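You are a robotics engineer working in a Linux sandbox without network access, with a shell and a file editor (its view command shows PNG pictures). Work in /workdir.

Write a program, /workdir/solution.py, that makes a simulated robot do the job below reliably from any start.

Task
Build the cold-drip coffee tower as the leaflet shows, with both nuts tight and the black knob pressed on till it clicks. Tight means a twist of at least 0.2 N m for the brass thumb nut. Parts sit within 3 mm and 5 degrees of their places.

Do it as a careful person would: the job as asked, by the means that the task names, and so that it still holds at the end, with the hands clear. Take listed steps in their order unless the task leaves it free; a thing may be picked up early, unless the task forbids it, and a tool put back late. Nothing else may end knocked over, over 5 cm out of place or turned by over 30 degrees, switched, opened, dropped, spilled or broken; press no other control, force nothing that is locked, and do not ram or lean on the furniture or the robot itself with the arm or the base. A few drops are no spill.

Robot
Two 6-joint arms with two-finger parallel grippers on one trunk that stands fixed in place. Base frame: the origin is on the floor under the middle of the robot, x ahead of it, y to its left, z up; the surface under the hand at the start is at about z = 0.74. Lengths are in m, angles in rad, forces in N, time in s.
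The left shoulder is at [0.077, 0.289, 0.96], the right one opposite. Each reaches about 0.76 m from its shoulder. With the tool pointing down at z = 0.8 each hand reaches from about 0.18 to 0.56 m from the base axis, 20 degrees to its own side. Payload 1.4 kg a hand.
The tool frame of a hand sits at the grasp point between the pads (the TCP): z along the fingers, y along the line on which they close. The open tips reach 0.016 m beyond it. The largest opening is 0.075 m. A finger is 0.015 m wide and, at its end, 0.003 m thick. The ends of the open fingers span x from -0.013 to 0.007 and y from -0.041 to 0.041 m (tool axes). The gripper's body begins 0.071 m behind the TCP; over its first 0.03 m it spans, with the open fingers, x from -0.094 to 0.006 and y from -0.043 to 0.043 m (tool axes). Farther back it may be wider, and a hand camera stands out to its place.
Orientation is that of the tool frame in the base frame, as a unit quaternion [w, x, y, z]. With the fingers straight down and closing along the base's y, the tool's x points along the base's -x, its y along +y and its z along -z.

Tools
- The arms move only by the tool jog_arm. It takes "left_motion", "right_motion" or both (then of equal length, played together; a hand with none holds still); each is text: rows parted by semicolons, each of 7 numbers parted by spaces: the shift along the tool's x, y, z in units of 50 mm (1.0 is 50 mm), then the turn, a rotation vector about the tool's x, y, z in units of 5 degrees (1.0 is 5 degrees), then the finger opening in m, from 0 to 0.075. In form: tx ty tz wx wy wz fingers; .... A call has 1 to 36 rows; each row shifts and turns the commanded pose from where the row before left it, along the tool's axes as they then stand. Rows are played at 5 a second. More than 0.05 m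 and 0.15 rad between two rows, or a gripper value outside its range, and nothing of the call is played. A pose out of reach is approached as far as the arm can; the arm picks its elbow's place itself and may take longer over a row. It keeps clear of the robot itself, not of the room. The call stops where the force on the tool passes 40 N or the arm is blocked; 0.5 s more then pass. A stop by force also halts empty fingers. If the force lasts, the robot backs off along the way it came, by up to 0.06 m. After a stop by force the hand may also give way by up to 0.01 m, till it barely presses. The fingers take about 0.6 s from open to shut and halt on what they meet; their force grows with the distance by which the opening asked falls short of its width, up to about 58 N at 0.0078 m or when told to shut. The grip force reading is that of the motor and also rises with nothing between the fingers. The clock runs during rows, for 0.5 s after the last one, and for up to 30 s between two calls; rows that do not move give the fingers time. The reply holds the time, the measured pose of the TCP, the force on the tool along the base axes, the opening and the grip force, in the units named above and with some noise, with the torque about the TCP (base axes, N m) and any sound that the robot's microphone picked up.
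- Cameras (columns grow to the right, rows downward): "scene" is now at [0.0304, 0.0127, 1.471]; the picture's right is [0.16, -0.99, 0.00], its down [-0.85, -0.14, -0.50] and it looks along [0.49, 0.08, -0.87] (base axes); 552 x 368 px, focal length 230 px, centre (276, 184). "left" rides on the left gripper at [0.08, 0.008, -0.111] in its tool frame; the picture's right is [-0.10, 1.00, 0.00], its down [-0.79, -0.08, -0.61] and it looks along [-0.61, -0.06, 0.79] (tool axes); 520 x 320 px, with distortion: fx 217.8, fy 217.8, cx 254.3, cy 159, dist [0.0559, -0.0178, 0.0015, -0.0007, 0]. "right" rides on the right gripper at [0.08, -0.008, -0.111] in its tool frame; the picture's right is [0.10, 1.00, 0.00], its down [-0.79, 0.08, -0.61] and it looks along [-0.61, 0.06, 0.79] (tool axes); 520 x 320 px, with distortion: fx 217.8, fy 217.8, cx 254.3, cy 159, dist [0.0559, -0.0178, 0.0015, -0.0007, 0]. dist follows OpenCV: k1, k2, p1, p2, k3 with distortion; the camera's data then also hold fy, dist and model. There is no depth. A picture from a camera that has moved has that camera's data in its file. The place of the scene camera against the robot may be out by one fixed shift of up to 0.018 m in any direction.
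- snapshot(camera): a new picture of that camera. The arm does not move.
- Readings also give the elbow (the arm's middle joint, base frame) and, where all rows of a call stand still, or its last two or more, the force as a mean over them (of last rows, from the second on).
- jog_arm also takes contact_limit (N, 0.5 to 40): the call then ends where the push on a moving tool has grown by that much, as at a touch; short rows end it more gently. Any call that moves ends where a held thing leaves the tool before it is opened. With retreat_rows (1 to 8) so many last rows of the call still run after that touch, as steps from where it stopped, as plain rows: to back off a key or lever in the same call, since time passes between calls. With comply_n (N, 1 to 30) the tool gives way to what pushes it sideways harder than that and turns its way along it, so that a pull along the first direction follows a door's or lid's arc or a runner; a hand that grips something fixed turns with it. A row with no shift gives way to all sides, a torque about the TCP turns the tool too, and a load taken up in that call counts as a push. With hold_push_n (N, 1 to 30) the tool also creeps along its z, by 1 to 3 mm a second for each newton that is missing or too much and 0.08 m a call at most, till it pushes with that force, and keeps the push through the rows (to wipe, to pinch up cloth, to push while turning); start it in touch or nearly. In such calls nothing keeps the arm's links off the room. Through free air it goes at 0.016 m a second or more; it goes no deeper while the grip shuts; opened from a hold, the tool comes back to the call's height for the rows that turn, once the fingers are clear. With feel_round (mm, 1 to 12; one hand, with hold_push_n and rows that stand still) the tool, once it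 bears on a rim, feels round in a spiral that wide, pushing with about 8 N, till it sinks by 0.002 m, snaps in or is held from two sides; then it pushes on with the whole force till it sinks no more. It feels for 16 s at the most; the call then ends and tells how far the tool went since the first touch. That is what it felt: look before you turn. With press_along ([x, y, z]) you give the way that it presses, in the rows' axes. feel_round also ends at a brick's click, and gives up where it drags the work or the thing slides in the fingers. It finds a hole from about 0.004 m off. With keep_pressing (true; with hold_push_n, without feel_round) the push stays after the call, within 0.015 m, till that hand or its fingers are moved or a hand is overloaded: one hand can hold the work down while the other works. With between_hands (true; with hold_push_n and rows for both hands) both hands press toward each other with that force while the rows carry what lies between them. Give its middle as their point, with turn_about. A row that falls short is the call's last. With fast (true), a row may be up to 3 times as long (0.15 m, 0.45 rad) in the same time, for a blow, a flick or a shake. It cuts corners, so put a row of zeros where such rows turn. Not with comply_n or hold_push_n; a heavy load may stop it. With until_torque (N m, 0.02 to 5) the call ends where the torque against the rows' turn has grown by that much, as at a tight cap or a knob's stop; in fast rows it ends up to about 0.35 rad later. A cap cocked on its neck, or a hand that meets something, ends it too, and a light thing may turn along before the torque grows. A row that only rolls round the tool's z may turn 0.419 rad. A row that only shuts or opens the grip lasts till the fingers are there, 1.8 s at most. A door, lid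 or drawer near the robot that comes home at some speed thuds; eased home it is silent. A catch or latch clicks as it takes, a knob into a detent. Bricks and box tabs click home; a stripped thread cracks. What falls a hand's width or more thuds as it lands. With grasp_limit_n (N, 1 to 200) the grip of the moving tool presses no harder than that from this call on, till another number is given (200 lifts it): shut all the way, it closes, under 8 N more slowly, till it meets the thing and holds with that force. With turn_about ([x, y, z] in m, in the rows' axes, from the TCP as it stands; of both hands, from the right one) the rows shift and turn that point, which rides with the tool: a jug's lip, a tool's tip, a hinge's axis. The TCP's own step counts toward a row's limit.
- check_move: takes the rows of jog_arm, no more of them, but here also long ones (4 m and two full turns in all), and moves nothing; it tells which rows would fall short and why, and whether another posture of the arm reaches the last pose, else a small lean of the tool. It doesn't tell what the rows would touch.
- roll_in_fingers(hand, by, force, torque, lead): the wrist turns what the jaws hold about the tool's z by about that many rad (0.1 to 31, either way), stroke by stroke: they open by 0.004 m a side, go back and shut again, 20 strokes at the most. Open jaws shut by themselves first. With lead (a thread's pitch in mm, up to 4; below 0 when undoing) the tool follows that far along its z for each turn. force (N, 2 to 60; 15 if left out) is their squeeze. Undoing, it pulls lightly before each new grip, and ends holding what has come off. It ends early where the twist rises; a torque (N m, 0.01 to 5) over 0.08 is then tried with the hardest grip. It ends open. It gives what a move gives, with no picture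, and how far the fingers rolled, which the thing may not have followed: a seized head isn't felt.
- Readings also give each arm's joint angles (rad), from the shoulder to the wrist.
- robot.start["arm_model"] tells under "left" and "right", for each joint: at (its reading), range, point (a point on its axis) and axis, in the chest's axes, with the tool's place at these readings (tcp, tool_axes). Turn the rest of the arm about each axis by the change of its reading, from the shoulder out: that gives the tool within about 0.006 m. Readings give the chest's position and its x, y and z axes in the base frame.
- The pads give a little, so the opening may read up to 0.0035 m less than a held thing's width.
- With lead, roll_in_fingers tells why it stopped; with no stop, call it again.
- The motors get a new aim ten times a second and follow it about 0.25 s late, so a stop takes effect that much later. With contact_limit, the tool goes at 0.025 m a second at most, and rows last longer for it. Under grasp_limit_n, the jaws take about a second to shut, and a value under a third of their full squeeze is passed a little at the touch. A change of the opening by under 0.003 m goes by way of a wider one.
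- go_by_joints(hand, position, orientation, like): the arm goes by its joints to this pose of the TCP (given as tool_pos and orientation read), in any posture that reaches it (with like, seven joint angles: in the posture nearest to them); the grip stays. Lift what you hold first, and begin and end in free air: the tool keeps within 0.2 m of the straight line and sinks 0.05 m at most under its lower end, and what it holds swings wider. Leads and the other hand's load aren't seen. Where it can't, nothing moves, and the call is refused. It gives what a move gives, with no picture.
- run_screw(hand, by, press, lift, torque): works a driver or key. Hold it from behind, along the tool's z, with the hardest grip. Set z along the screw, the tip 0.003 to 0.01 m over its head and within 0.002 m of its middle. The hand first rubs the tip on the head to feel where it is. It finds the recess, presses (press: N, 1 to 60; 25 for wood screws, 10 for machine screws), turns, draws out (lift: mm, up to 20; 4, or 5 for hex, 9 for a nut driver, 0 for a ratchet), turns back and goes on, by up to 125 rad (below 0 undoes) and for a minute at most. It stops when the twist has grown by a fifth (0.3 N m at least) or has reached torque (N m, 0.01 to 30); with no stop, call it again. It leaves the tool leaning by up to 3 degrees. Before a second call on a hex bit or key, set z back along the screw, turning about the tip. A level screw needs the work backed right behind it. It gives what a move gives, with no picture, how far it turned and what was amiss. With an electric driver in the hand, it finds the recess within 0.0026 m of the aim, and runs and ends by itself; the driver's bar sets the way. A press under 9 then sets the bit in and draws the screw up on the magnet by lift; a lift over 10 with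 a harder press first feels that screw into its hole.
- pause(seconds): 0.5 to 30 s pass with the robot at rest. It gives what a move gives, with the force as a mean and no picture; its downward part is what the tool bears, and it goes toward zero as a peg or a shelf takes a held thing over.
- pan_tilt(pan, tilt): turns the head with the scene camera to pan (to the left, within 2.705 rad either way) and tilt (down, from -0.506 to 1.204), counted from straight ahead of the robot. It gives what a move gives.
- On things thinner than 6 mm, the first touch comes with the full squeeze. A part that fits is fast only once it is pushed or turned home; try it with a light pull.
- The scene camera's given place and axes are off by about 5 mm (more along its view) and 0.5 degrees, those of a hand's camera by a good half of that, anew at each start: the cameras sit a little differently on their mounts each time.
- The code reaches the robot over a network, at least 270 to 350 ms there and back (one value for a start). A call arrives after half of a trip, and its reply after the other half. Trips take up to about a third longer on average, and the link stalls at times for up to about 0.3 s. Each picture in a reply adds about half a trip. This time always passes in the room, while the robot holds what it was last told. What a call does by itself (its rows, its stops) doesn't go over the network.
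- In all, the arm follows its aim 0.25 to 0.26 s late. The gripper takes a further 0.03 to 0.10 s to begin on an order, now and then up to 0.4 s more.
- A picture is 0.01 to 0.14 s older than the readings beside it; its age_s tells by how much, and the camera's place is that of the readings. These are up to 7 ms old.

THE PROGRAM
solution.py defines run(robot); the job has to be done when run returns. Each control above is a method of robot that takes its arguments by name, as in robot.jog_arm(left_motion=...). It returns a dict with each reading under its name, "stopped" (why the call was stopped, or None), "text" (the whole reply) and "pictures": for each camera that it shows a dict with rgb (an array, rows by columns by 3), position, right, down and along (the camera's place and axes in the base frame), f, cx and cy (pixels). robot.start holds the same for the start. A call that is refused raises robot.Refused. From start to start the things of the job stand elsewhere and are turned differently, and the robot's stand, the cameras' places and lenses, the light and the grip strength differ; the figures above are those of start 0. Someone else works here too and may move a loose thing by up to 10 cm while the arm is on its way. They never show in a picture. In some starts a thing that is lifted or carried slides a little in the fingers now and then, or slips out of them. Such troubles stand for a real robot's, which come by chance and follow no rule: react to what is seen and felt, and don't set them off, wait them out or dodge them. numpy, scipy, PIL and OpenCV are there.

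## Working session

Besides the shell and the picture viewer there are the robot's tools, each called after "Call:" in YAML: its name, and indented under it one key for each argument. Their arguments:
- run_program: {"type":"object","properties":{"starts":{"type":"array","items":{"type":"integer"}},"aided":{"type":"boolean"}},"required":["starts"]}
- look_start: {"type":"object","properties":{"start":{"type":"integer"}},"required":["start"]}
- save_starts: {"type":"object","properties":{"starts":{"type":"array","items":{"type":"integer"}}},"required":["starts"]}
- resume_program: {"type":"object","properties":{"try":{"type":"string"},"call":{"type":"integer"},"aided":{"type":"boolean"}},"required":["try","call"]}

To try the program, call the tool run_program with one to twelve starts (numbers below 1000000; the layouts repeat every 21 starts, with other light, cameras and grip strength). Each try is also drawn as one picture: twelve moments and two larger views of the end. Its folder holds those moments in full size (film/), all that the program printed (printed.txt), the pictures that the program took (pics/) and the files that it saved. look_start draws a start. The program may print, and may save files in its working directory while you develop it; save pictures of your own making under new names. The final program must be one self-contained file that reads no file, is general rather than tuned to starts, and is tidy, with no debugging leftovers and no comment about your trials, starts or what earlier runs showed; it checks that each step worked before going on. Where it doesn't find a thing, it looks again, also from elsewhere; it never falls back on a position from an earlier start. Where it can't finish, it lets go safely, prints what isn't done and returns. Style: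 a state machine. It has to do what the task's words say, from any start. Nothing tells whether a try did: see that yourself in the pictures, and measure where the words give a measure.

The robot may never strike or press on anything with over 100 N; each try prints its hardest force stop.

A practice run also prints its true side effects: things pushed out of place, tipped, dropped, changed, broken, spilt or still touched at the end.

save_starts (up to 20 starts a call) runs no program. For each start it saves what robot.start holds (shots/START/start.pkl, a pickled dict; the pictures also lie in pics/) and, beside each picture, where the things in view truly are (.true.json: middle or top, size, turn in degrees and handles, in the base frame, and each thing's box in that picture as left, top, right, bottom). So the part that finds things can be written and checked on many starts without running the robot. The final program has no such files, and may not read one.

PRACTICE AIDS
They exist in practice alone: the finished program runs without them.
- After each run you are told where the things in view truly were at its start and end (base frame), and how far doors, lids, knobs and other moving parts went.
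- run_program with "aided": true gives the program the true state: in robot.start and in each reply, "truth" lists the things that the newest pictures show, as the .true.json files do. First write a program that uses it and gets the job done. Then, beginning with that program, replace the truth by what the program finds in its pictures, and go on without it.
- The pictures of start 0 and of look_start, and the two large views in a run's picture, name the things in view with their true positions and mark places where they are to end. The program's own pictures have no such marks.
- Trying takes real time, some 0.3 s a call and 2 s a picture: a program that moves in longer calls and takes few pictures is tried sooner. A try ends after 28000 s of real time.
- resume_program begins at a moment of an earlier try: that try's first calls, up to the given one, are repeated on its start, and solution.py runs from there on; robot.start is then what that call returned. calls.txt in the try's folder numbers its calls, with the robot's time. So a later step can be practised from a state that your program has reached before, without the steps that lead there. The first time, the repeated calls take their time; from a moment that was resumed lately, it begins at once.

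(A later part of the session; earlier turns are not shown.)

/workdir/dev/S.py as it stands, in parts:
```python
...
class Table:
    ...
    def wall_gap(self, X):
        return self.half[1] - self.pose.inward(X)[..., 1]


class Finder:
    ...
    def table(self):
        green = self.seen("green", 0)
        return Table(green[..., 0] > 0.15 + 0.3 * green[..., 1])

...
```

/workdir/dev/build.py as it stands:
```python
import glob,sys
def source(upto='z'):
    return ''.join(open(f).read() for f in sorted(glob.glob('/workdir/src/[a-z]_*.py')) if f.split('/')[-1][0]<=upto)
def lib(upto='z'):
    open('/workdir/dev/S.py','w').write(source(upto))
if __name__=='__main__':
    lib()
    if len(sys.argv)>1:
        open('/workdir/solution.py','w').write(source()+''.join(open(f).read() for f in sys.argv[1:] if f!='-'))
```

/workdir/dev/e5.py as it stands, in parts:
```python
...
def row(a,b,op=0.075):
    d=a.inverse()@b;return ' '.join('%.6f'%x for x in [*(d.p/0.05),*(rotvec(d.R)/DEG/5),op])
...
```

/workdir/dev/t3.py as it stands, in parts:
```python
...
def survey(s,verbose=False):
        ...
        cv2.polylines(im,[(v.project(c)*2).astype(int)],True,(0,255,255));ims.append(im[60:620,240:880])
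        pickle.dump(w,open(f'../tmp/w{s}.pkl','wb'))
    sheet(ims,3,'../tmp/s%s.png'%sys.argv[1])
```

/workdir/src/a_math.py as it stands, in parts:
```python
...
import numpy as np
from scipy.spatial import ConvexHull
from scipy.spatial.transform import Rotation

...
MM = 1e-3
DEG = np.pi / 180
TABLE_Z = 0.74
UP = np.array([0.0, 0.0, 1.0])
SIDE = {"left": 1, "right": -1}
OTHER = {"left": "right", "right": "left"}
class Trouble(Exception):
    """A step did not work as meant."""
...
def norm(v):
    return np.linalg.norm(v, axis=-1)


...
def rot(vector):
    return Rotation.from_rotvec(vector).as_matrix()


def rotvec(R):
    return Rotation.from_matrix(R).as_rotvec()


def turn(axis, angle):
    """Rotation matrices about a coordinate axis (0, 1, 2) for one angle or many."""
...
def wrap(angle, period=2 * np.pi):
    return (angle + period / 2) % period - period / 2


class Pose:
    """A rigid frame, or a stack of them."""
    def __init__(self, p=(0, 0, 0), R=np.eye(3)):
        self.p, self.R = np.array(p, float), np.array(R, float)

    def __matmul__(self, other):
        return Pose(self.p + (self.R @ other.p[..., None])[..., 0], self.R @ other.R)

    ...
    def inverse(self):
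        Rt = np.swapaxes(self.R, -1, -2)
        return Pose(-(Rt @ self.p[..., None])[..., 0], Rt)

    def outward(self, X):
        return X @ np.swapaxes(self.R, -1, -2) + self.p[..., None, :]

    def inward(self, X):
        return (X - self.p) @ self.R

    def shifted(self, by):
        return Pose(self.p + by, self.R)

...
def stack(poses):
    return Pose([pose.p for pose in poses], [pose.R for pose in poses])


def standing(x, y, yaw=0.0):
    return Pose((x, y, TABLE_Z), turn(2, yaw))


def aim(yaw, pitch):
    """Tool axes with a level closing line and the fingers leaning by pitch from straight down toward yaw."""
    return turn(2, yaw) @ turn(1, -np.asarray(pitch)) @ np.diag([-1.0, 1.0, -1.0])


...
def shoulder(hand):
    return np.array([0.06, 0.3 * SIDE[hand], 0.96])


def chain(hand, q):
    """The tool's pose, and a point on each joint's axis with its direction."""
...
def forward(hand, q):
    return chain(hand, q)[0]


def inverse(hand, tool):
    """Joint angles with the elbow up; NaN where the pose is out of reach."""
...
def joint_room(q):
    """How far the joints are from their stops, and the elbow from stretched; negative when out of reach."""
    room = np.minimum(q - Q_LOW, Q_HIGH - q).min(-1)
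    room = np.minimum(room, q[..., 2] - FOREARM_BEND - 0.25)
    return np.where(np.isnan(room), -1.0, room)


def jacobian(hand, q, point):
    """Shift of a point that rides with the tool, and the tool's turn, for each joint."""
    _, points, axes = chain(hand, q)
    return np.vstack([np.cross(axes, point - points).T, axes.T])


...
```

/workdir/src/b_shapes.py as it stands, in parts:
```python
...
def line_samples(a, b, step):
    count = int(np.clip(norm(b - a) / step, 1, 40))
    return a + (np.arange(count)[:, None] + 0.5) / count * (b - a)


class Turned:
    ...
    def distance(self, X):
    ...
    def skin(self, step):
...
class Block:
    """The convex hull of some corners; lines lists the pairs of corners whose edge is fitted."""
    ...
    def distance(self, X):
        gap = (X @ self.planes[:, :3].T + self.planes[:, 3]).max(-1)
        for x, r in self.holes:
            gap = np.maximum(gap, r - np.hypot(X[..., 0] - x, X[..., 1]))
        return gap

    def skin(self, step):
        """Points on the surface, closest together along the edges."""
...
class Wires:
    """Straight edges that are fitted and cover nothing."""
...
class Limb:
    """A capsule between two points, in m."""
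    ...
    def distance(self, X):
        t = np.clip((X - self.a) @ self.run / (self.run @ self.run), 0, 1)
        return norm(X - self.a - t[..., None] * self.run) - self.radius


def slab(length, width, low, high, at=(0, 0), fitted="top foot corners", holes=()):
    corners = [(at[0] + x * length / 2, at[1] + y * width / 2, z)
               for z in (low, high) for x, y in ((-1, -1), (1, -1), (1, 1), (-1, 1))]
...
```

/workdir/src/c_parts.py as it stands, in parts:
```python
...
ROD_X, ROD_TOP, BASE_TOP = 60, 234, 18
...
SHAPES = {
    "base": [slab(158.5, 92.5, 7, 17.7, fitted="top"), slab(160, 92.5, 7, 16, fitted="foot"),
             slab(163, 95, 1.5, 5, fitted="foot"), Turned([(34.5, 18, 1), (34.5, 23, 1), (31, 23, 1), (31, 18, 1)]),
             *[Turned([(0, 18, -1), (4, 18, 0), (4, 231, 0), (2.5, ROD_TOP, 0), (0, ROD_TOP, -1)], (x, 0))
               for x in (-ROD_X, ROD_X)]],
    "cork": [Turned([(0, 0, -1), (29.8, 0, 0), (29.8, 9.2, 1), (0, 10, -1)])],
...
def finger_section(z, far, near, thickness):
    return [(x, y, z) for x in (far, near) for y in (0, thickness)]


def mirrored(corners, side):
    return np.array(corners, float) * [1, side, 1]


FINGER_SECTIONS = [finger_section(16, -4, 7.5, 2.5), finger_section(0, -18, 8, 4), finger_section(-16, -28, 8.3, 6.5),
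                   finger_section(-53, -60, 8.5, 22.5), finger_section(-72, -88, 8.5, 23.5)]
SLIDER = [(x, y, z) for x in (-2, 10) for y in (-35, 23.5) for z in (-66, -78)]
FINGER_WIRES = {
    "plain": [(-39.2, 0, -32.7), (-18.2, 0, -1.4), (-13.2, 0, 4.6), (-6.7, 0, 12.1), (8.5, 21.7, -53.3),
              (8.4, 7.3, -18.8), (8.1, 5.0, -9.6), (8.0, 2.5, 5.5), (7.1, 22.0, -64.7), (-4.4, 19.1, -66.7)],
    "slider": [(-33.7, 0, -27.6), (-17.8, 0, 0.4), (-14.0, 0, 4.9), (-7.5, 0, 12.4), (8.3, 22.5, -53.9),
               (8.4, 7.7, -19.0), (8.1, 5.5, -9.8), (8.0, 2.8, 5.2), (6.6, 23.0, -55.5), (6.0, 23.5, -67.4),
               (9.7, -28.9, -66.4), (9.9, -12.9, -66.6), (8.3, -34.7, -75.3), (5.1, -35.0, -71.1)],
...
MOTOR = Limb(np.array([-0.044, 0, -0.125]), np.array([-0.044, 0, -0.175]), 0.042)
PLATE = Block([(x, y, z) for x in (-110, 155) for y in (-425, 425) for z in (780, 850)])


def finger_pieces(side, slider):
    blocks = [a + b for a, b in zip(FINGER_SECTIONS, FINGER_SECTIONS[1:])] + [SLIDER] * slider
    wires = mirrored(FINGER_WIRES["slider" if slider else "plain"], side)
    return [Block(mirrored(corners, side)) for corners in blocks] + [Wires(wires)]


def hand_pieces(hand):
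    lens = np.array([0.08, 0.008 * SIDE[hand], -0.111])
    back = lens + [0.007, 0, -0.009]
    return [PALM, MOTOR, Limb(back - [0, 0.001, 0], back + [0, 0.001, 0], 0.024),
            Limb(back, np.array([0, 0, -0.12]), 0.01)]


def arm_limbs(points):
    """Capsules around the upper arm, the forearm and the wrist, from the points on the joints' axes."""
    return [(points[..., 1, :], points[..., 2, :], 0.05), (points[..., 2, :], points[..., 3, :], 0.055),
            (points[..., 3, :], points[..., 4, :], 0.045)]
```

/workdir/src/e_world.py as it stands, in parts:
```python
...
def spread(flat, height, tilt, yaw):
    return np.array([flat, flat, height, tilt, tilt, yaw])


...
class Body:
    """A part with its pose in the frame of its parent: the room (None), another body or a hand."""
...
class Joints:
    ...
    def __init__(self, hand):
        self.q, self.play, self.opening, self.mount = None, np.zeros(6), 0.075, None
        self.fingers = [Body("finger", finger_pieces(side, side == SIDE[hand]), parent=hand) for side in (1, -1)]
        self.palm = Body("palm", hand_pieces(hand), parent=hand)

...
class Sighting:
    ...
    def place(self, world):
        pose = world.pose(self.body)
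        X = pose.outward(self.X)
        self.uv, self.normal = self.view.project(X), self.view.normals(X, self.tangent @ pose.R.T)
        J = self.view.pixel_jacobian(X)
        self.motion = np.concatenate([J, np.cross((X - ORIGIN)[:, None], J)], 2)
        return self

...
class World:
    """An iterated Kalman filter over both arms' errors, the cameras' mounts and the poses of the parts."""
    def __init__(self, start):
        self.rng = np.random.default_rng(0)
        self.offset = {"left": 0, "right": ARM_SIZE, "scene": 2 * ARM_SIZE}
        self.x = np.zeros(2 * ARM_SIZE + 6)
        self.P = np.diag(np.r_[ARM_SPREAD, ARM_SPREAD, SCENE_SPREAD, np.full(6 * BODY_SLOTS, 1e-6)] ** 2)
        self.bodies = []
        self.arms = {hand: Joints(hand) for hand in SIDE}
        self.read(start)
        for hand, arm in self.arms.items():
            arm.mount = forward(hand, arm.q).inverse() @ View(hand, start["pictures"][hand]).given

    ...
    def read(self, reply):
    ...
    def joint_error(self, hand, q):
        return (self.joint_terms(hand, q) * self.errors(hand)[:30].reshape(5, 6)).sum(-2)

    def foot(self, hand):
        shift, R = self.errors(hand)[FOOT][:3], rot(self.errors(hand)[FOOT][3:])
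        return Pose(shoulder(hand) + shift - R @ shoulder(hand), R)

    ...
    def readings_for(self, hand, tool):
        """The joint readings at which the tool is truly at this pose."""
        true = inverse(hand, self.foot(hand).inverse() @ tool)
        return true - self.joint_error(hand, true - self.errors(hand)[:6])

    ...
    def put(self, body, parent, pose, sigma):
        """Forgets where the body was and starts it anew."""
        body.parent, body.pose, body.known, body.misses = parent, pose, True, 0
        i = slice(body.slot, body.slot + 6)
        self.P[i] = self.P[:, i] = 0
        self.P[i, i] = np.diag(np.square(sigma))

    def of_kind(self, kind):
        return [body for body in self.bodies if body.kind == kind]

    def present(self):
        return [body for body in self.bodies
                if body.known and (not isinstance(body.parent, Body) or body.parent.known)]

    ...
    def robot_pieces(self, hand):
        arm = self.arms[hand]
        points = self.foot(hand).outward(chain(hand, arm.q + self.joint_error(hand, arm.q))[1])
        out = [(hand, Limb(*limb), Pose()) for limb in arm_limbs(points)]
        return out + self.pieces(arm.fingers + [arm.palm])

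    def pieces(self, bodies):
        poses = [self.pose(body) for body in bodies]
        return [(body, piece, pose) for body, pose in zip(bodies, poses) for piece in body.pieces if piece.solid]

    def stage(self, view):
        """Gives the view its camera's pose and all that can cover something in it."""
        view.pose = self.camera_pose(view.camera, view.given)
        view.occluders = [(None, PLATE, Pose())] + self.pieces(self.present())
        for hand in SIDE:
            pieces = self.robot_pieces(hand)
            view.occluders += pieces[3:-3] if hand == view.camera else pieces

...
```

View /workdir/tmp/a.png

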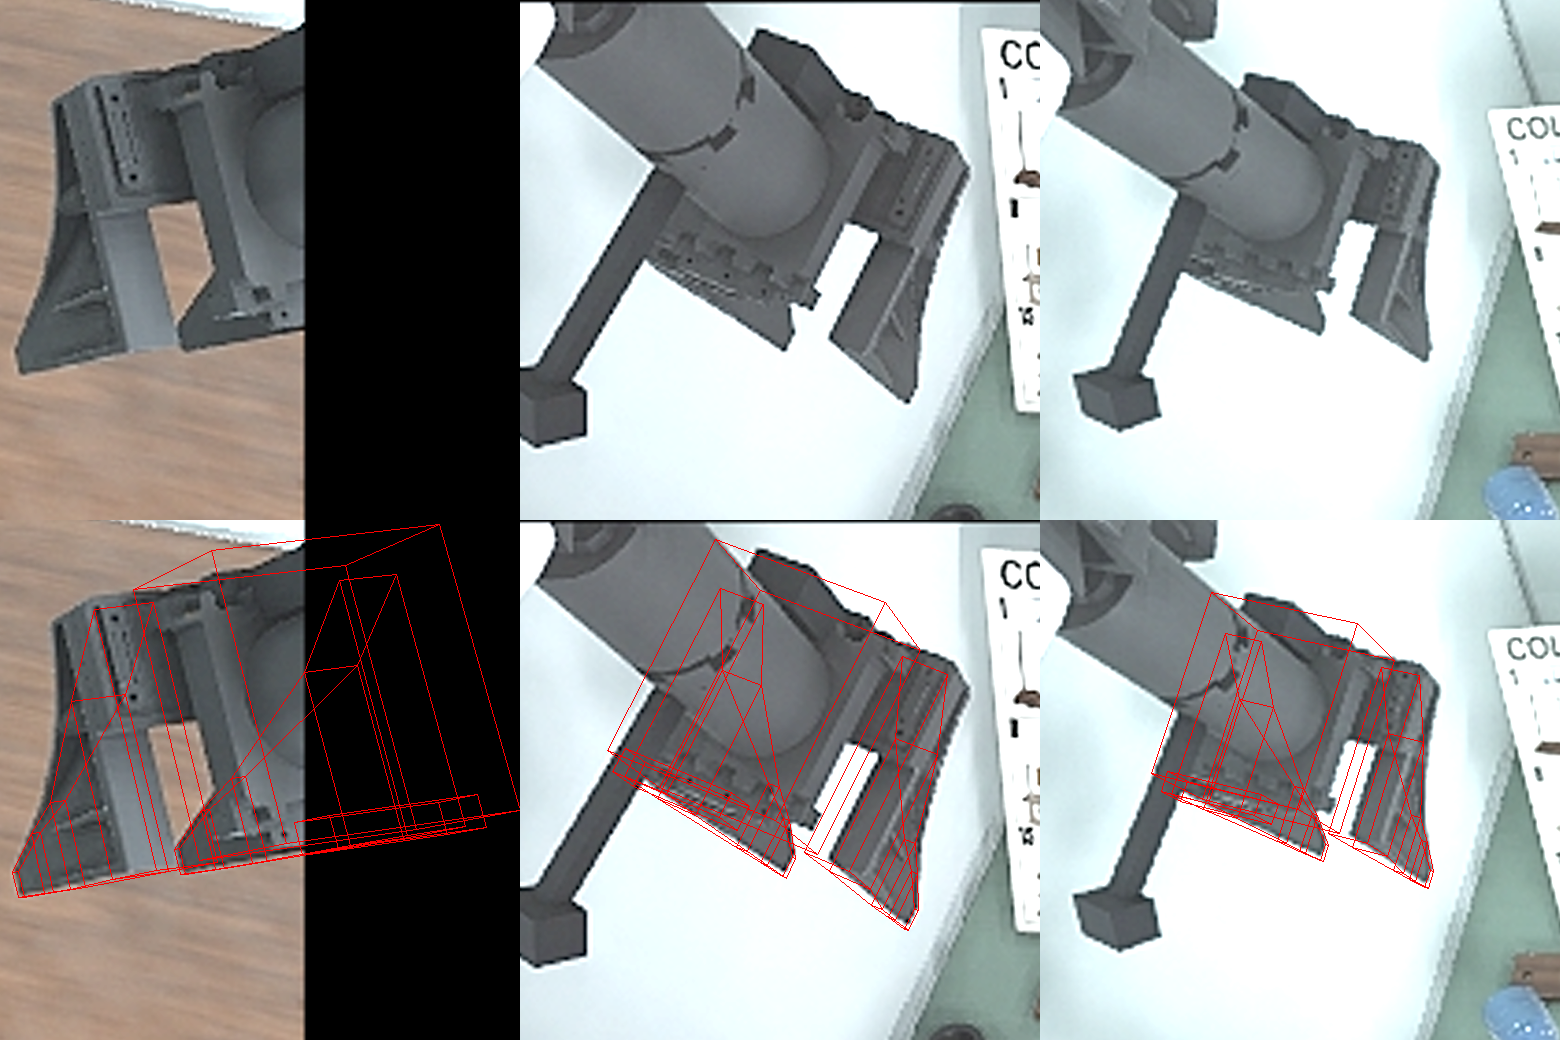

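```bash
cd /workdir; python3 - <<'E'
s=open('src/c_parts.py').read()
a=s.index('FINGER_SECTIONS =');b=s.index('FINGER_WIRES =')
s=s[:a]+'''FINGER_SECTIONS = [finger_section(16, -4, 7.5, 2.5), finger_section(0, -18, 8, 4), finger_section(-16, -28, 8.3, 6.5),
                   finger_section(-40, -48, 8.4, 16.5), finger_section(-51, -86, 8.5, 22),
                   finger_section(-67, -88, 8.5, 23.5)]
SLIDERS = {"slider": [(x, y, z) for x in (-2, 10) for y in (-35, 23.5) for z in (-66, -78)],
           "plain": [(x, y, z) for x in (-98, -86) for y in (-35, 23.5) for z in (-66, -78)]}
'''+s[b:]
a=s.index('def finger_pieces');b=s.index('def hand_pieces')
s=s[:a]+'''def finger_pieces(side, kind):
    blocks = [a + b for a, b in zip(FINGER_SECTIONS, FINGER_SECTIONS[1:])] + [SLIDERS[kind]]
    return [Block(mirrored(corners, side)) for corners in blocks] + [Wires(mirrored(FINGER_WIRES[kind], side))]


'''+s[b:]
s=s.replace('''for z in (780, 850)])
''','''for z in (780, 850)])
TRUNK = [PLATE, Limb(np.array([-0.01, 0, 0.85]), np.array([-0.01, 0, 1.4]), 0.04),
         *[Limb(shoulder(hand) - 0.1 * UP, shoulder(hand), 0.055) for hand in SIDE]]
''')
open('src/c_parts.py','w').write(s)
s=open('src/e_world.py').read()
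s=s.replace('''self.fingers = [Body("finger", finger_pieces(side, side == SIDE[hand]), parent=hand) for side in (1, -1)]''','''self.fingers = [Body("finger", finger_pieces(side, "slider" if side == SIDE[hand] else "plain"), parent=hand)
                        for side in (1, -1)]''')
s=s.replace('''    def of_kind(self''','''    def loosen(self, body, sigma):
        """Allows for the body having moved by about sigma."""
        i = np.arange(body.slot, body.slot + 6)
        self.P[i, i] += np.square(sigma)

    def of_kind(self''')
s=s.replace("        self.bodies = []\n","        self.bodies, self.table = [], None\n")
s=s.replace("view.occluders += pieces[3:-3] if","view.occluders += pieces[3:-3] if")
open('src/e_world.py','w').write(s)
s=open('src/b_shapes.py').read()
s=s.replace('''        t = np.clip((X - self.a) @ self.run / (self.run @ self.run), 0, 1)
        return norm(X - self.a - t[..., None] * self.run) - self.radius
''','''        t = np.clip((X - self.a) @ self.run / (self.run @ self.run), 0, 1)
        return norm(X - self.a - t[..., None] * self.run) - self.radius

    def beads(self):
        return np.vstack([self.a, line_samples(self.a, self.a + self.run, self.radius / 2), self.a + self.run])
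''')
open('src/b_shapes.py','w').write(s)
s=open('src/a_math.py').read()
s=s.replace("from scipy.spatial import ConvexHull\n","from scipy.sparse.csgraph import dijkstra\nfrom scipy.spatial import ConvexHull\n")
s=s.replace('''def standing(''','''def blend(a, b, shares):
    """Poses on the straight way from a to b."""
    shares = np.asarray(shares)[:, None]
    return Pose(a.p + shares * (b.p - a.p), rot(shares * rotvec(b.R @ a.R.T)) @ a.R)


def join(stacks):
    return Pose(np.concatenate([poses.p for poses in stacks]), np.concatenate([poses.R for poses in stacks]))


def way(a, b):
    """Distance between poses, with a turn counted as the way of a point 0.2 m out."""
    cosine = ((a.R * b.R).sum((-1, -2)) - 1) / 2
    return np.hypot(norm(a.p - b.p), 0.2 * np.arccos(np.clip(cosine, -1, 1)))


def standing(''')
s=s.replace('''        self.p, self.R = np.array(p, float), np.array(R, float)
''','''        self.p, self.R = np.array(p, float), np.array(R, float)
        if self.p.shape[:-1] != self.R.shape[:-2]:
            self.p, self.R = self.p + 0 * self.R[..., 0], self.R + 0 * self.p[..., None]
''')
open('src/a_math.py','w').write(s)
E
cat > src/g_room.py <<'E'


# ---------------------------------------------------------------- clearance and routes

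WIDE = 0.03
JOINT_MARGIN = 0.05


class Cloud:
    """Balls (x, y, z, radius) that stand for a shape, gathered in clusters."""

    def __init__(self, balls):
        clusters = [balls]
        while len(clusters[0]) > 40:
            clusters = [half for cluster in clusters for half in
                        np.array_split(cluster[cluster[:, np.ptp(cluster[:, :3], axis=0).argmax()].argsort()], 2)]
        self.balls = np.array([np.resize(cluster, clusters[0].shape) for cluster in clusters])
        self.centres = (self.balls[..., :3].min(1) + self.balls[..., :3].max(1)) / 2
        self.radii = (norm(self.balls[..., :3] - self.centres[:, None]) + self.balls[..., 3]).max(1)


def balls_of(pieces, pose, step):
    out = []
    for piece in pieces:
        if piece.solid:
            if not hasattr(piece, "balls"):
                X, radius = (piece.beads(), piece.radius) if isinstance(piece, Limb) else (piece.skin(step), 0)
                piece.balls = np.c_[X, np.full(len(X), radius)]
            out.append(np.c_[pose.outward(piece.balls[:, :3]), piece.balls[:, 3]])
    return np.vstack(out)


class Hand:
    """A hand's shape at some opening, perhaps with a part held at some pose."""

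    def __init__(self, world, hand, opening, held=None, pose=None):
        arm = world.arms[hand]
        balls = np.vstack([balls_of(finger.pieces, Pose((0, side * opening / 2, 0)), 0.008)
                           for side, finger in zip((1, -1), arm.fingers)] + [balls_of(arm.palm.pieces, Pose(), 0.008)])
        self.tips, self.back = Cloud(balls[balls[:, 2] > -0.012]), Cloud(balls[balls[:, 2] <= -0.012])
        self.load = Cloud(balls_of(held.pieces, pose or held.pose, 0.008)) if held else None


class Room:
    """All that one arm has to keep clear of."""

    def __init__(self, world, hand, without=(), alone=False, extra=()):
        self.world, self.hand = world, hand
        bodies = [body for body in world.present() if body.parent != hand and body not in without]
        self.obstacles = [(piece, pose, 0.0) for _, piece, pose in world.pieces(bodies)]
        if not alone:
            self.obstacles += [(piece, pose, 0.008) for _, piece, pose in [*world.robot_pieces(OTHER[hand]), *extra]]

    @staticmethod
    def lessen(gap, tools, cloud, centres, distance):
        i, c = np.nonzero(distance(centres) - cloud.radii < gap[:, None])
        if len(i):
            np.minimum.at(gap, i, (distance(tools[i].outward(cloud.balls[c, :, :3])) - cloud.balls[c, :, 3]).min(1))

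    def cloud_gap(self, tools, cloud, obstacles, floor=True):
        gap, centres = np.full(len(tools.p), WIDE), tools.outward(cloud.centres)
        reach = cloud.radii.max() + WIDE
        low, high = centres.min((0, 1)) - reach, centres.max((0, 1)) + reach
        for piece, pose, pad in obstacles:
            centre = pose.p + pose.R @ piece.centre
            if norm(centre - np.clip(centre, low, high)) < piece.bound:
                self.lessen(gap, tools, cloud, centres, lambda X: piece.distance(pose.inward(X)) - pad)
        if floor:
            self.lessen(gap, tools, cloud, centres, lambda X: X[..., 2] - TABLE_Z)
        if self.world.table:
            self.lessen(gap, tools, cloud, centres, lambda X: self.world.table.wall_gap(X) - 0.003)
        return gap

    def limb_gap(self, q):
        points = self.world.foot(self.hand).outward(chain(self.hand, q + self.world.joint_error(self.hand, q))[1])
        shares = np.linspace(0, 1, 6)[:, None]
        beads = np.hstack([a[:, None] + shares * (b - a)[:, None] for a, b, _ in arm_limbs(points)])
        radii = np.repeat([radius for _, _, radius in arm_limbs(points)], len(shares))
        gap = self.world.table.wall_gap(beads) if self.world.table else np.ones(beads.shape[:2])
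        for piece, pose, pad in self.obstacles:
            if (pose.p + pose.R @ piece.centre)[2] + piece.bound > TABLE_Z + 0.12:
                gap = np.minimum(gap, piece.distance(pose.inward(beads)) - pad)
        return (gap - radii).min(1)

    def gap(self, tools, hand, landing=False):
        """The least clearance at each of the tool's poses; below zero where the arm cannot take it.

        When landing, the fingertips and the load may touch what lies under them.
        """
        out = np.full(len(tools.p), -1.0)
        q = self.world.readings_for(self.hand, tools)
        able = joint_room(q) > JOINT_MARGIN
        if not able.any():
            return out
        tools, q = tools[able], q[able]
        beside = self.obstacles
        if landing:
            lowest = tools.outward(hand.tips.balls[..., :3].reshape(-1, 3))[..., 2].min()
            beside = [(piece, pose, pad) for piece, pose, pad in beside if pad or top_of(piece, pose) > lowest + MM]
        trunk = [(piece, Pose(), 0.008) for piece in TRUNK]
        gaps = [self.limb_gap(q), self.cloud_gap(tools, hand.back, self.obstacles + trunk),
                self.cloud_gap(tools, hand.tips, beside + trunk, not landing),
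                self.cloud_gap(forward(self.hand, q), hand.back, trunk, False)]
        if hand.load and not landing:
            gaps.append(self.cloud_gap(tools, hand.load, self.obstacles + trunk))
        out[able] = np.min(gaps, 0)
        return out

    def waypoints(self, start, goal):
        """Poses that a route may pass: some in line with either end, and some anywhere between and around."""
        rng, out = self.world.rng, []
        for end in (start, goal):
            back = np.arctan2(end.R[0, 1], -end.R[1, 1])
            ways = [turn(2, back + swing) @ [np.cos(rise), 0, np.sin(rise)]
                    for rise in (0, 0.5, 1.0) for swing in (-0.5, 0, 0.5)] + [UP]
            out.append(end.shifted(np.array([length * along for along in ways for length in (0.035, 0.08, 0.14)])))
        poses = blend(start, goal, rng.uniform(size=500))
        p = poses.p + rng.normal(size=(500, 3)) * [0.09, 0.09, 0.07]
        p[:, 2] = np.maximum(p[:, 2], TABLE_Z + 0.12 + 0.06 * rng.uniform(size=500))
        yaw = np.arctan2(*(p - shoulder(self.hand))[:, 1::-1].T) + rng.normal(size=500) * 0.6
        own = np.arctan2(-poses.R[:, 0, 1], poses.R[:, 1, 1])
        swing = np.where(np.arange(500) % 2, wrap(yaw - own), rng.normal(size=500) * 0.2)
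        return join(out + [Pose(p, turn(2, swing) @ poses.R)])

    def route(self, start, goal, hand):
        """Poses from start to goal with straight, clear ways between them, or None."""
        ends = stack([start, goal])
        end_gap = self.gap(ends, hand)
        if end_gap[1] < 0:
            return None
        for margin, slope in ((0.02, 0.1), (0.012, 0.04), (0.006, 0.01)):
            def spare(poses):
                need = [min(0.75 * gap, gap - MM) + slope * way(poses, end) for gap, end in zip(end_gap, (start, goal))]
                return self.gap(poses, hand) - np.minimum(np.maximum(np.minimum(*need), -0.9), margin)

            def clear(a, b):
                return spare(blend(a, b, np.linspace(0, 1, int(way(a, b) / 0.008) + 2))).min() >= 0

            if clear(start, goal):
                return [start, goal]
            nodes = self.waypoints(start, goal)
            nodes = join([ends, nodes[spare(nodes) >= 0][:170]])
            length = way(nodes[:, None], nodes[None, :])
            cost, tested = length + 0.8 * length ** 2 + 0.03, {}
            cost[0, 1] = cost[1, 0] = np.inf
            while len(tested) < 160:
                total, before = dijkstra(cost, indices=0, return_predecessors=True)
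                if np.isinf(total[1]):
                    break
                path = [1]
                while path[0]:
                    path.insert(0, before[path[0]])
                for i, j in sorted(zip(path, path[1:]), key=lambda edge: min(edge) > 1):
                    if (i, j) not in tested:
                        tested[i, j] = clear(nodes[i], nodes[j])
                    if not tested[i, j]:
                        cost[i] += 0.01 * (i > 1)
                        cost[j] += 0.01 * (j > 1)
                        cost[i, j] = cost[j, i] = np.inf
                        break
                else:
                    return shortened([nodes[i] for i in path], clear)
        return None


def shortened(path, clear):
    for i in range(len(path) - 2, 0, -1):
        if clear(path[i - 1], path[i + 1]):
            del path[i]
    return path


def top_of(piece, pose):
    if isinstance(piece, Block):
        return pose.outward(piece.v)[:, 2].max()
    return pose.p[2] + piece.high * pose.R[2, 2] + piece.radius * np.sin(pose.tilt)
E
cat > src/h_arm.py <<'E'


# ---------------------------------------------------------------- driving an arm

STIFFNESS = np.array([80.0, 80, 80, 10, 10, 10])
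DRAG = np.array([7, 19, 15, 16, 14, 15]) * 1e-3
OPEN = 0.075


class Arm:
    """Takes one arm through true poses of its tool, aiming each joint ahead by what its friction holds back."""

    def __init__(self, robot, world, hand):
        self.robot, self.world, self.hand = robot, world, hand
        self.command, self.adrift = self.q, False
        self.bias = np.array([0, -2, -4.5, 1, -1, 0]) * 1e-3
        self.opening, self.reply = OPEN, robot.start

    @property
    def q(self):
        return self.world.arms[self.hand].q

    @property
    def tool(self):
        return self.world.tool(self.hand)

    @property
    def held(self):
        return next((body for body in self.world.present() if body.parent == self.hand), None)

    def reading(self, name):
        return np.array(self.reply[f"{self.hand}_{name}"])

    def shape(self):
        return Hand(self.world, self.hand, self.world.arms[self.hand].opening, self.held)

    def play(self, aims, openings=None, **options):
        """Sends joint aims as rows, and returns the text of the replies."""
        aims, text = list(aims), ""
        openings = list(np.broadcast_to(self.opening if openings is None else openings, len(aims)))
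        rows = []
        for aim_, opening in zip(aims, openings):
            before, after = forward(self.hand, self.command), forward(self.hand, aim_)
            count = int(max(norm(after.p - before.p) / 0.048, norm(rotvec(before.R.T @ after.R)) / 0.145)) + 1
            for pose in blend(before, after, np.arange(1, count + 1) / count):
                step = before.inverse() @ pose
                rows.append(" ".join(f"{x:.6f}" for x in (*step.p / 0.05, *rotvec(step.R) / (5 * DEG), opening)))
                before = pose
            self.command = aim_
        self.opening = openings[-1]
        for first in range(0, len(rows), 36):
            self.reply = self.robot.jog_arm(**{self.hand + "_motion": ";".join(rows[first:first + 36])}, **options)
            self.world.read(self.reply)
            text += self.reply["text"]
            if self.reply["stopped"]:
                self.command, self.adrift = self.q, True
                raise Trouble(f"the {self.hand} arm stopped: {self.reply['stopped']}")
        return text

    def aims(self, path):
        """Aims that draw the joints along a path of readings, and the way each joint went last."""
        at, sense, out = self.q, np.zeros(6), []
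        aim_ = np.clip(self.command, at + self.bias - DRAG, at + self.bias + DRAG)
        for q in path:
            moves = (abs(q - at) > 0.0015) | ((q - at) * sense > 0)
            sense, at = np.where(moves, np.sign(q - at), sense), np.where(moves, q, at)
            aim_ = np.where(moves, q + self.bias + sense * DRAG, aim_)
            out.append(aim_)
        return out, sense

    def follow(self, poses, free=True, rest=0):
        """Goes through the poses, one a row. In free air the joints' lag at the end refines their bias."""
        path = self.world.readings_for(self.hand, poses)
        if joint_room(path).min() < -0.1:
            raise Trouble(f"the {self.hand} arm cannot reach that far")
        start = self.q
        aims, sense = self.aims(path)
        text = self.play(aims + aims[-1:] * rest)
        if free:
            turning = np.where(sense > 0, np.minimum(start, path.min(0)), np.maximum(start, path.max(0)))
            went = abs(path[-1] - turning) * abs(sense)
            self.bias = self.bias + np.clip(path[-1] - self.q, -0.012, 0.012) * np.minimum(0.25 + 20 * went, 0.6) * (went > 0)
        return text

    def glide(self, *poses, pace=0.006, **options):
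        """Goes along straight ways through the poses, at pace metres a row."""
        corners = [self.tool, *poses]
        return self.follow(join([blend(a, b, np.linspace(0, 1, int(way(a, b) / pace) + 2)[1:])
                                 for a, b in zip(corners, corners[1:])]), **options)

    def travel(self, goal, room=None):
        """Goes to the pose by a clear route, slowing down at corners and where it is narrow."""
        if self.adrift:
            self.anchor()
        room, hand = room or Room(self.world, self.hand), self.shape()
        corners = room.route(self.tool, goal, hand)
        if corners is None:
            raise Trouble(f"no clear route for the {self.hand} arm")
        rows = []
        for a, b in zip(corners, corners[1:]):
            shares = np.linspace(0, 1, int(way(a, b) / 0.005) + 2)
            gap = room.gap(blend(a, b, shares), hand)
            gap = np.min([np.roll(np.pad(gap, 3, "edge"), shift)[3:-3] for shift in range(-3, 4)], 0)
            pace = np.minimum(np.clip(1.1 * gap, 0.007, 0.03), 0.008 + 0.6 * way(a, b) * np.minimum(shares, 1 - shares))
            time = np.r_[0, np.cumsum(np.diff(shares) * way(a, b) / pace[1:])]
            rows.append(blend(a, b, np.interp(np.linspace(0, time[-1], int(time[-1]) + 2)[1:], time, shares)))
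        self.follow(join(rows))

    def anchor(self):
        """Makes the commanded pose known again after a stop."""
        pose = forward(self.hand, self.q + self.bias)
        self.command, self.adrift = self.q + self.bias, False
        self.reply = self.robot.go_by_joints(hand=self.hand, position=pose.p.tolist(),
                                             orientation=np.roll(Rotation.from_matrix(pose.R).as_quat(), 1).tolist())
        self.world.read(self.reply)

    def fingers(self, opening, force=None):
        """Sets the opening with the joints at ease, and returns the opening reached."""
        options = {} if force is None else {"grasp_limit_n": force}
        self.play([self.command] * 2, opening, **options)
        return self.world.arms[self.hand].opening

    def load(self, point, force, torque=(0, 0, 0)):
        """The joints' offsets that exert a force at a point and a torque."""
        return jacobian(self.hand, self.q, point).T @ np.r_[force, torque] / STIFFNESS
E
cat > src/i_plan.py <<'E'


# ---------------------------------------------------------------- what goes where, and how it is held

class Grip:
    """How a kind of part is held, in mm: its width there, and the height of the fingertips or of the pads' middle."""

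    def __init__(self, width, tips=None, pads=None, pitches=range(-10, 46, 5), force=20, lift=25, inside=False):
        self.width, self.tips, self.pads, self.force = width * MM, tips, pads, force
        self.pitches, self.lift, self.inside = np.array(pitches) * DEG, lift * MM, inside
        self.opening = 0.004 if inside else min(self.width + 0.016, OPEN)
        self.release = 0.012 if inside else self.width + 0.008

    def tool(self, pitch):
        """The tool's pose in the part's frame."""
        R = aim(0, pitch)
        if self.pads:
            return Pose(MM * (self.pads * UP - R @ [0, 0, 5]), R)
        across = 1.75 + 3.5 * np.sin(pitch)
        sunk = max((7.5 - across) * np.sin(pitch), (-4 - across) * np.sin(pitch))
        return Pose(MM * ((self.tips + sunk) * UP - R @ [across, 0, 16]), R)


GRIPS = {
    "cork": Grip(59.6, tips=3), "carafe": Grip(58, pads=44, pitches=range(0, 61, 5)), "funnel": Grip(57.6, tips=7),
    "pillar": Grip(17.6, pads=77, pitches=range(20, 81, 5), force=30, lift=55),
    "shelf": Grip(30, tips=1.5, inside=True), "collar": Grip(49.6, tips=9),
    "amber": Grip(52, pads=52, pitches=range(0, 61, 5)), "filter": Grip(12, tips=33), "dish": Grip(51.6, tips=6.3),
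    "nut": Grip(26, tips=3), "flask": Grip(58, pads=63, pitches=range(0, 66, 5)),
    "needle": Grip(11.2, pads=61, pitches=range(25, 81, 5), lift=40), "lid": Grip(58, tips=6.2),
    "knob": Grip(23.3, tips=12, force=40),
}


class Job:
    """One part's place in the base's frame, in mm. It first meets the tower when it is entry above that place."""

    def __init__(self, name, kind, x, z, entry, host=None):
        self.name, self.kind, self.host = name, kind, host
        self.place, self.entry, self.grip = np.array([x, 0, z]) * MM, entry * MM, GRIPS[kind]
        self.body = None


def leaflet_jobs():
    def on_rods(name, kind, z):
        return [Job(f"{name} {n}", kind, x, z, ROD_TOP - z) for n, x in ((1, -ROD_X), (2, ROD_X))]

    return [Job("cork mat", "cork", 0, 18, 5), Job("carafe", "carafe", 0, 27.5, 0),
            Job("funnel lid", "funnel", 0, 79, 6, "carafe"), *on_rods("lower pillar", "pillar", 18),
            Job("lower shelf", "shelf", 0, 108, 126), Job("lower collar", "collar", 0, 110, 8, "lower shelf"),
            Job("amber cylinder", "amber", 0, 108.5, 17.5, "lower collar"),
            Job("filter disc", "filter", 0, 128.5, 45.5, "amber cylinder"),
            Job("drip dish", "dish", 0, 168.7, 5.3, "amber cylinder"), *on_rods("upper pillar", "pillar", 118),
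            Job("upper shelf", "shelf", 0, 208, 26), *on_rods("nut", "nut", 218),
            Job("upper collar", "collar", 0, 210, 8, "upper shelf"),
            Job("water flask", "flask", 0, 208.5, 17.5, "upper collar"),
            Job("needle", "needle", 0, 228.5, 82.5, "water flask"), Job("wooden lid", "lid", 0, 280.8, 27.7, "needle"),
            Job("knob", "knob", 0, 294.5, 14, "needle")]


YAWS = np.arange(-180, 180, 6) * DEG
HOVER = 0.016


def height_of(body):
    return max(top_of(piece, Pose()) for piece in body.pieces if piece.solid)


def clearing_height(body, hold):
    """How far the tool rises from its hold until the fingertips are well above the part."""
    return height_of(body) - hold.outward(np.array(FINGER_SECTIONS[0]) * MM)[:, 2].min() + 0.012


class Plan:
    """A hand, its hold on a part, and the tool's headings where it takes the part and where it leaves it."""

    def __init__(self, cost, hand, body, hold, take_yaw, leave_yaw):
        self.cost, self.hand, self.body, self.hold = cost, hand, body, hold
        self.take_yaw, self.leave_yaw = take_yaw, leave_yaw

    def tool(self, point, yaw):
        return Pose(point, turn(2, yaw)) @ self.hold


def column_costs(room, tools, stages):
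    """For each tool pose, the cost of going straight up from it; stages are (hand's shape, heights, landing)."""
    gap, play = np.full(len(tools.p), WIDE), np.ones(len(tools.p))
    for _, heights, _ in stages:
        for height in (min(heights), max(heights)):
            play = np.minimum(play, joint_room(room.world.readings_for(room.hand, tools.shifted(height * UP))))
    gap[play <= JOINT_MARGIN] = -1
    for hand, heights, landing in stages:
        for height in heights:
            live = gap > 0.002
            if live.any():
                gap[live] = np.minimum(gap[live], room.gap(tools[live].shifted(height * UP), hand, landing))
    q = room.world.readings_for(room.hand, tools)
    cost = (0.006 / np.maximum(gap, 1e-4)) ** 2 + 0.04 / np.maximum(play, 0.01) + 0.1 * (q[:, 4] - np.pi / 2) ** 2
    return np.where(gap > 0.002, cost + 0.05 * q[:, 5] ** 2, np.inf)


def steps_up(height):
    return np.linspace(0, height, int(height / 0.02) + 2)


def take_costs(world, hand, body, grip, hold, yaws):
    tools = Pose(world.pose(body).p, turn(2, yaws)) @ hold
    clear = clearing_height(body, hold)
    empty, full = Hand(world, hand, grip.opening), Hand(world, hand, grip.width, body, hold.inverse())
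    return column_costs(Room(world, hand, [body], alone=True), tools,
                        [(empty, steps_up(clear), True), (empty, [clear], False), (full, [grip.lift], False)])


def leave_costs(world, hand, body, grip, hold, yaws, seat, entry):
    tools = Pose(seat, turn(2, yaws)) @ hold
    empty = Hand(world, hand, max(grip.release, grip.width))
    top = max(entry + HOVER, clearing_height(body, hold))
    return column_costs(Room(world, hand, [body], alone=True), tools, [(empty, steps_up(top), True)])


def plans(world, body, grip, seat, entry):
    """Ways to take the body and set it on the seat, the best first."""
    found = []
    for hand in SIDE:
        for pitch in grip.pitches:
            hold = grip.tool(pitch)
            take = take_costs(world, hand, body, grip, hold, YAWS)
            if np.isinf(take.min()):
                continue
            yaws = YAWS if body.round else YAWS + wrap(seat.yaw - world.pose(body).yaw, np.pi)
            leave = leave_costs(world, hand, body, grip, hold, yaws, seat.p, entry)
            if body.round:
                i, j = take.argmin(), leave.argmin()
            else:
                i, flip = np.unravel_index((take[:, None] + np.c_[leave, np.roll(leave, len(YAWS) // 2)]).argmin(),
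                                           (len(YAWS), 2))
                j = i - flip * (len(YAWS) // 2)
            cost = take[i] + leave[j] + 0.3 * (pitch - 0.35) ** 2
            if np.isfinite(cost):
                found.append(Plan(cost, hand, body, hold, YAWS[i], yaws[j]))
                found[-1].note = (round(pitch / DEG), round(take[i], 1), round(leave[j], 1))
    return sorted(found, key=lambda plan: plan.cost)
E
cd dev; python3 build.py; cat > t5.py <<'E'
from viz import *
import sys,t3
def world(s):
    w=pickle.load(open(f'../tmp/w{s}.pkl','rb'));fresh=World(data.survey(s)[0][2])
    for h in SIDE: w.arms[h].fingers,w.arms[h].palm=fresh.arms[h].fingers,fresh.arms[h].palm
    for b in w.bodies: b.pieces=SHAPES[b.kind]
    return w
if __name__=='__main__':
  for s in map(int,sys.argv[1:]):
    w=world(s);base=w.of_kind('base')[0];out=[];t=time.time()
    for job in leaflet_jobs():
        seat=w.pose(base)@Pose(job.place);C=[b for b in w.of_kind(job.kind) if not b.built]
        P=sorted([p for b in C for p in plans(w,b,job.grip,seat,job.entry)],key=lambda p:p.cost)
        b=P[0].body if P else C[0];w.put(b,base,Pose(job.place),spread(1e-3,1e-3,.01,.01));b.built=True
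        out.append(job.kind[:4]+(':%s%d %.1f+%.1f'%(P[0].hand[0],*P[0].note) if P else ':NONE'))
    print(s,'%.0fs'%(time.time()-t),' '.join(out),flush=True)
E
time python3 t5.py 0
```

```text
0 27s cork:NONE cara:l60 0.8+3.1 funn:NONE pill:r60 0.2+0.5 pill:l60 0.2+0.6 shel:l35 0.3+0.3 coll:r45 0.1+1.9 ambe:l20 0.1+0.3 filt:l20 0.3+0.9 dish:l20 0.1+0.2 pill:r45 0.2+0.5 pill:r55 0.4+0.5 shel:l45 0.3+0.2 nut:r35 0.1+0.3 nut:l35 0.1+0.3 coll:r40 0.1+0.2 flas:l55 0.6+0.1 need:r50 0.2+0.9 lid:l40 0.1+0.1 knob:r45 0.1+0.6
real	0m27.738s
user	0m27.512s
sys	0m0.157s
```

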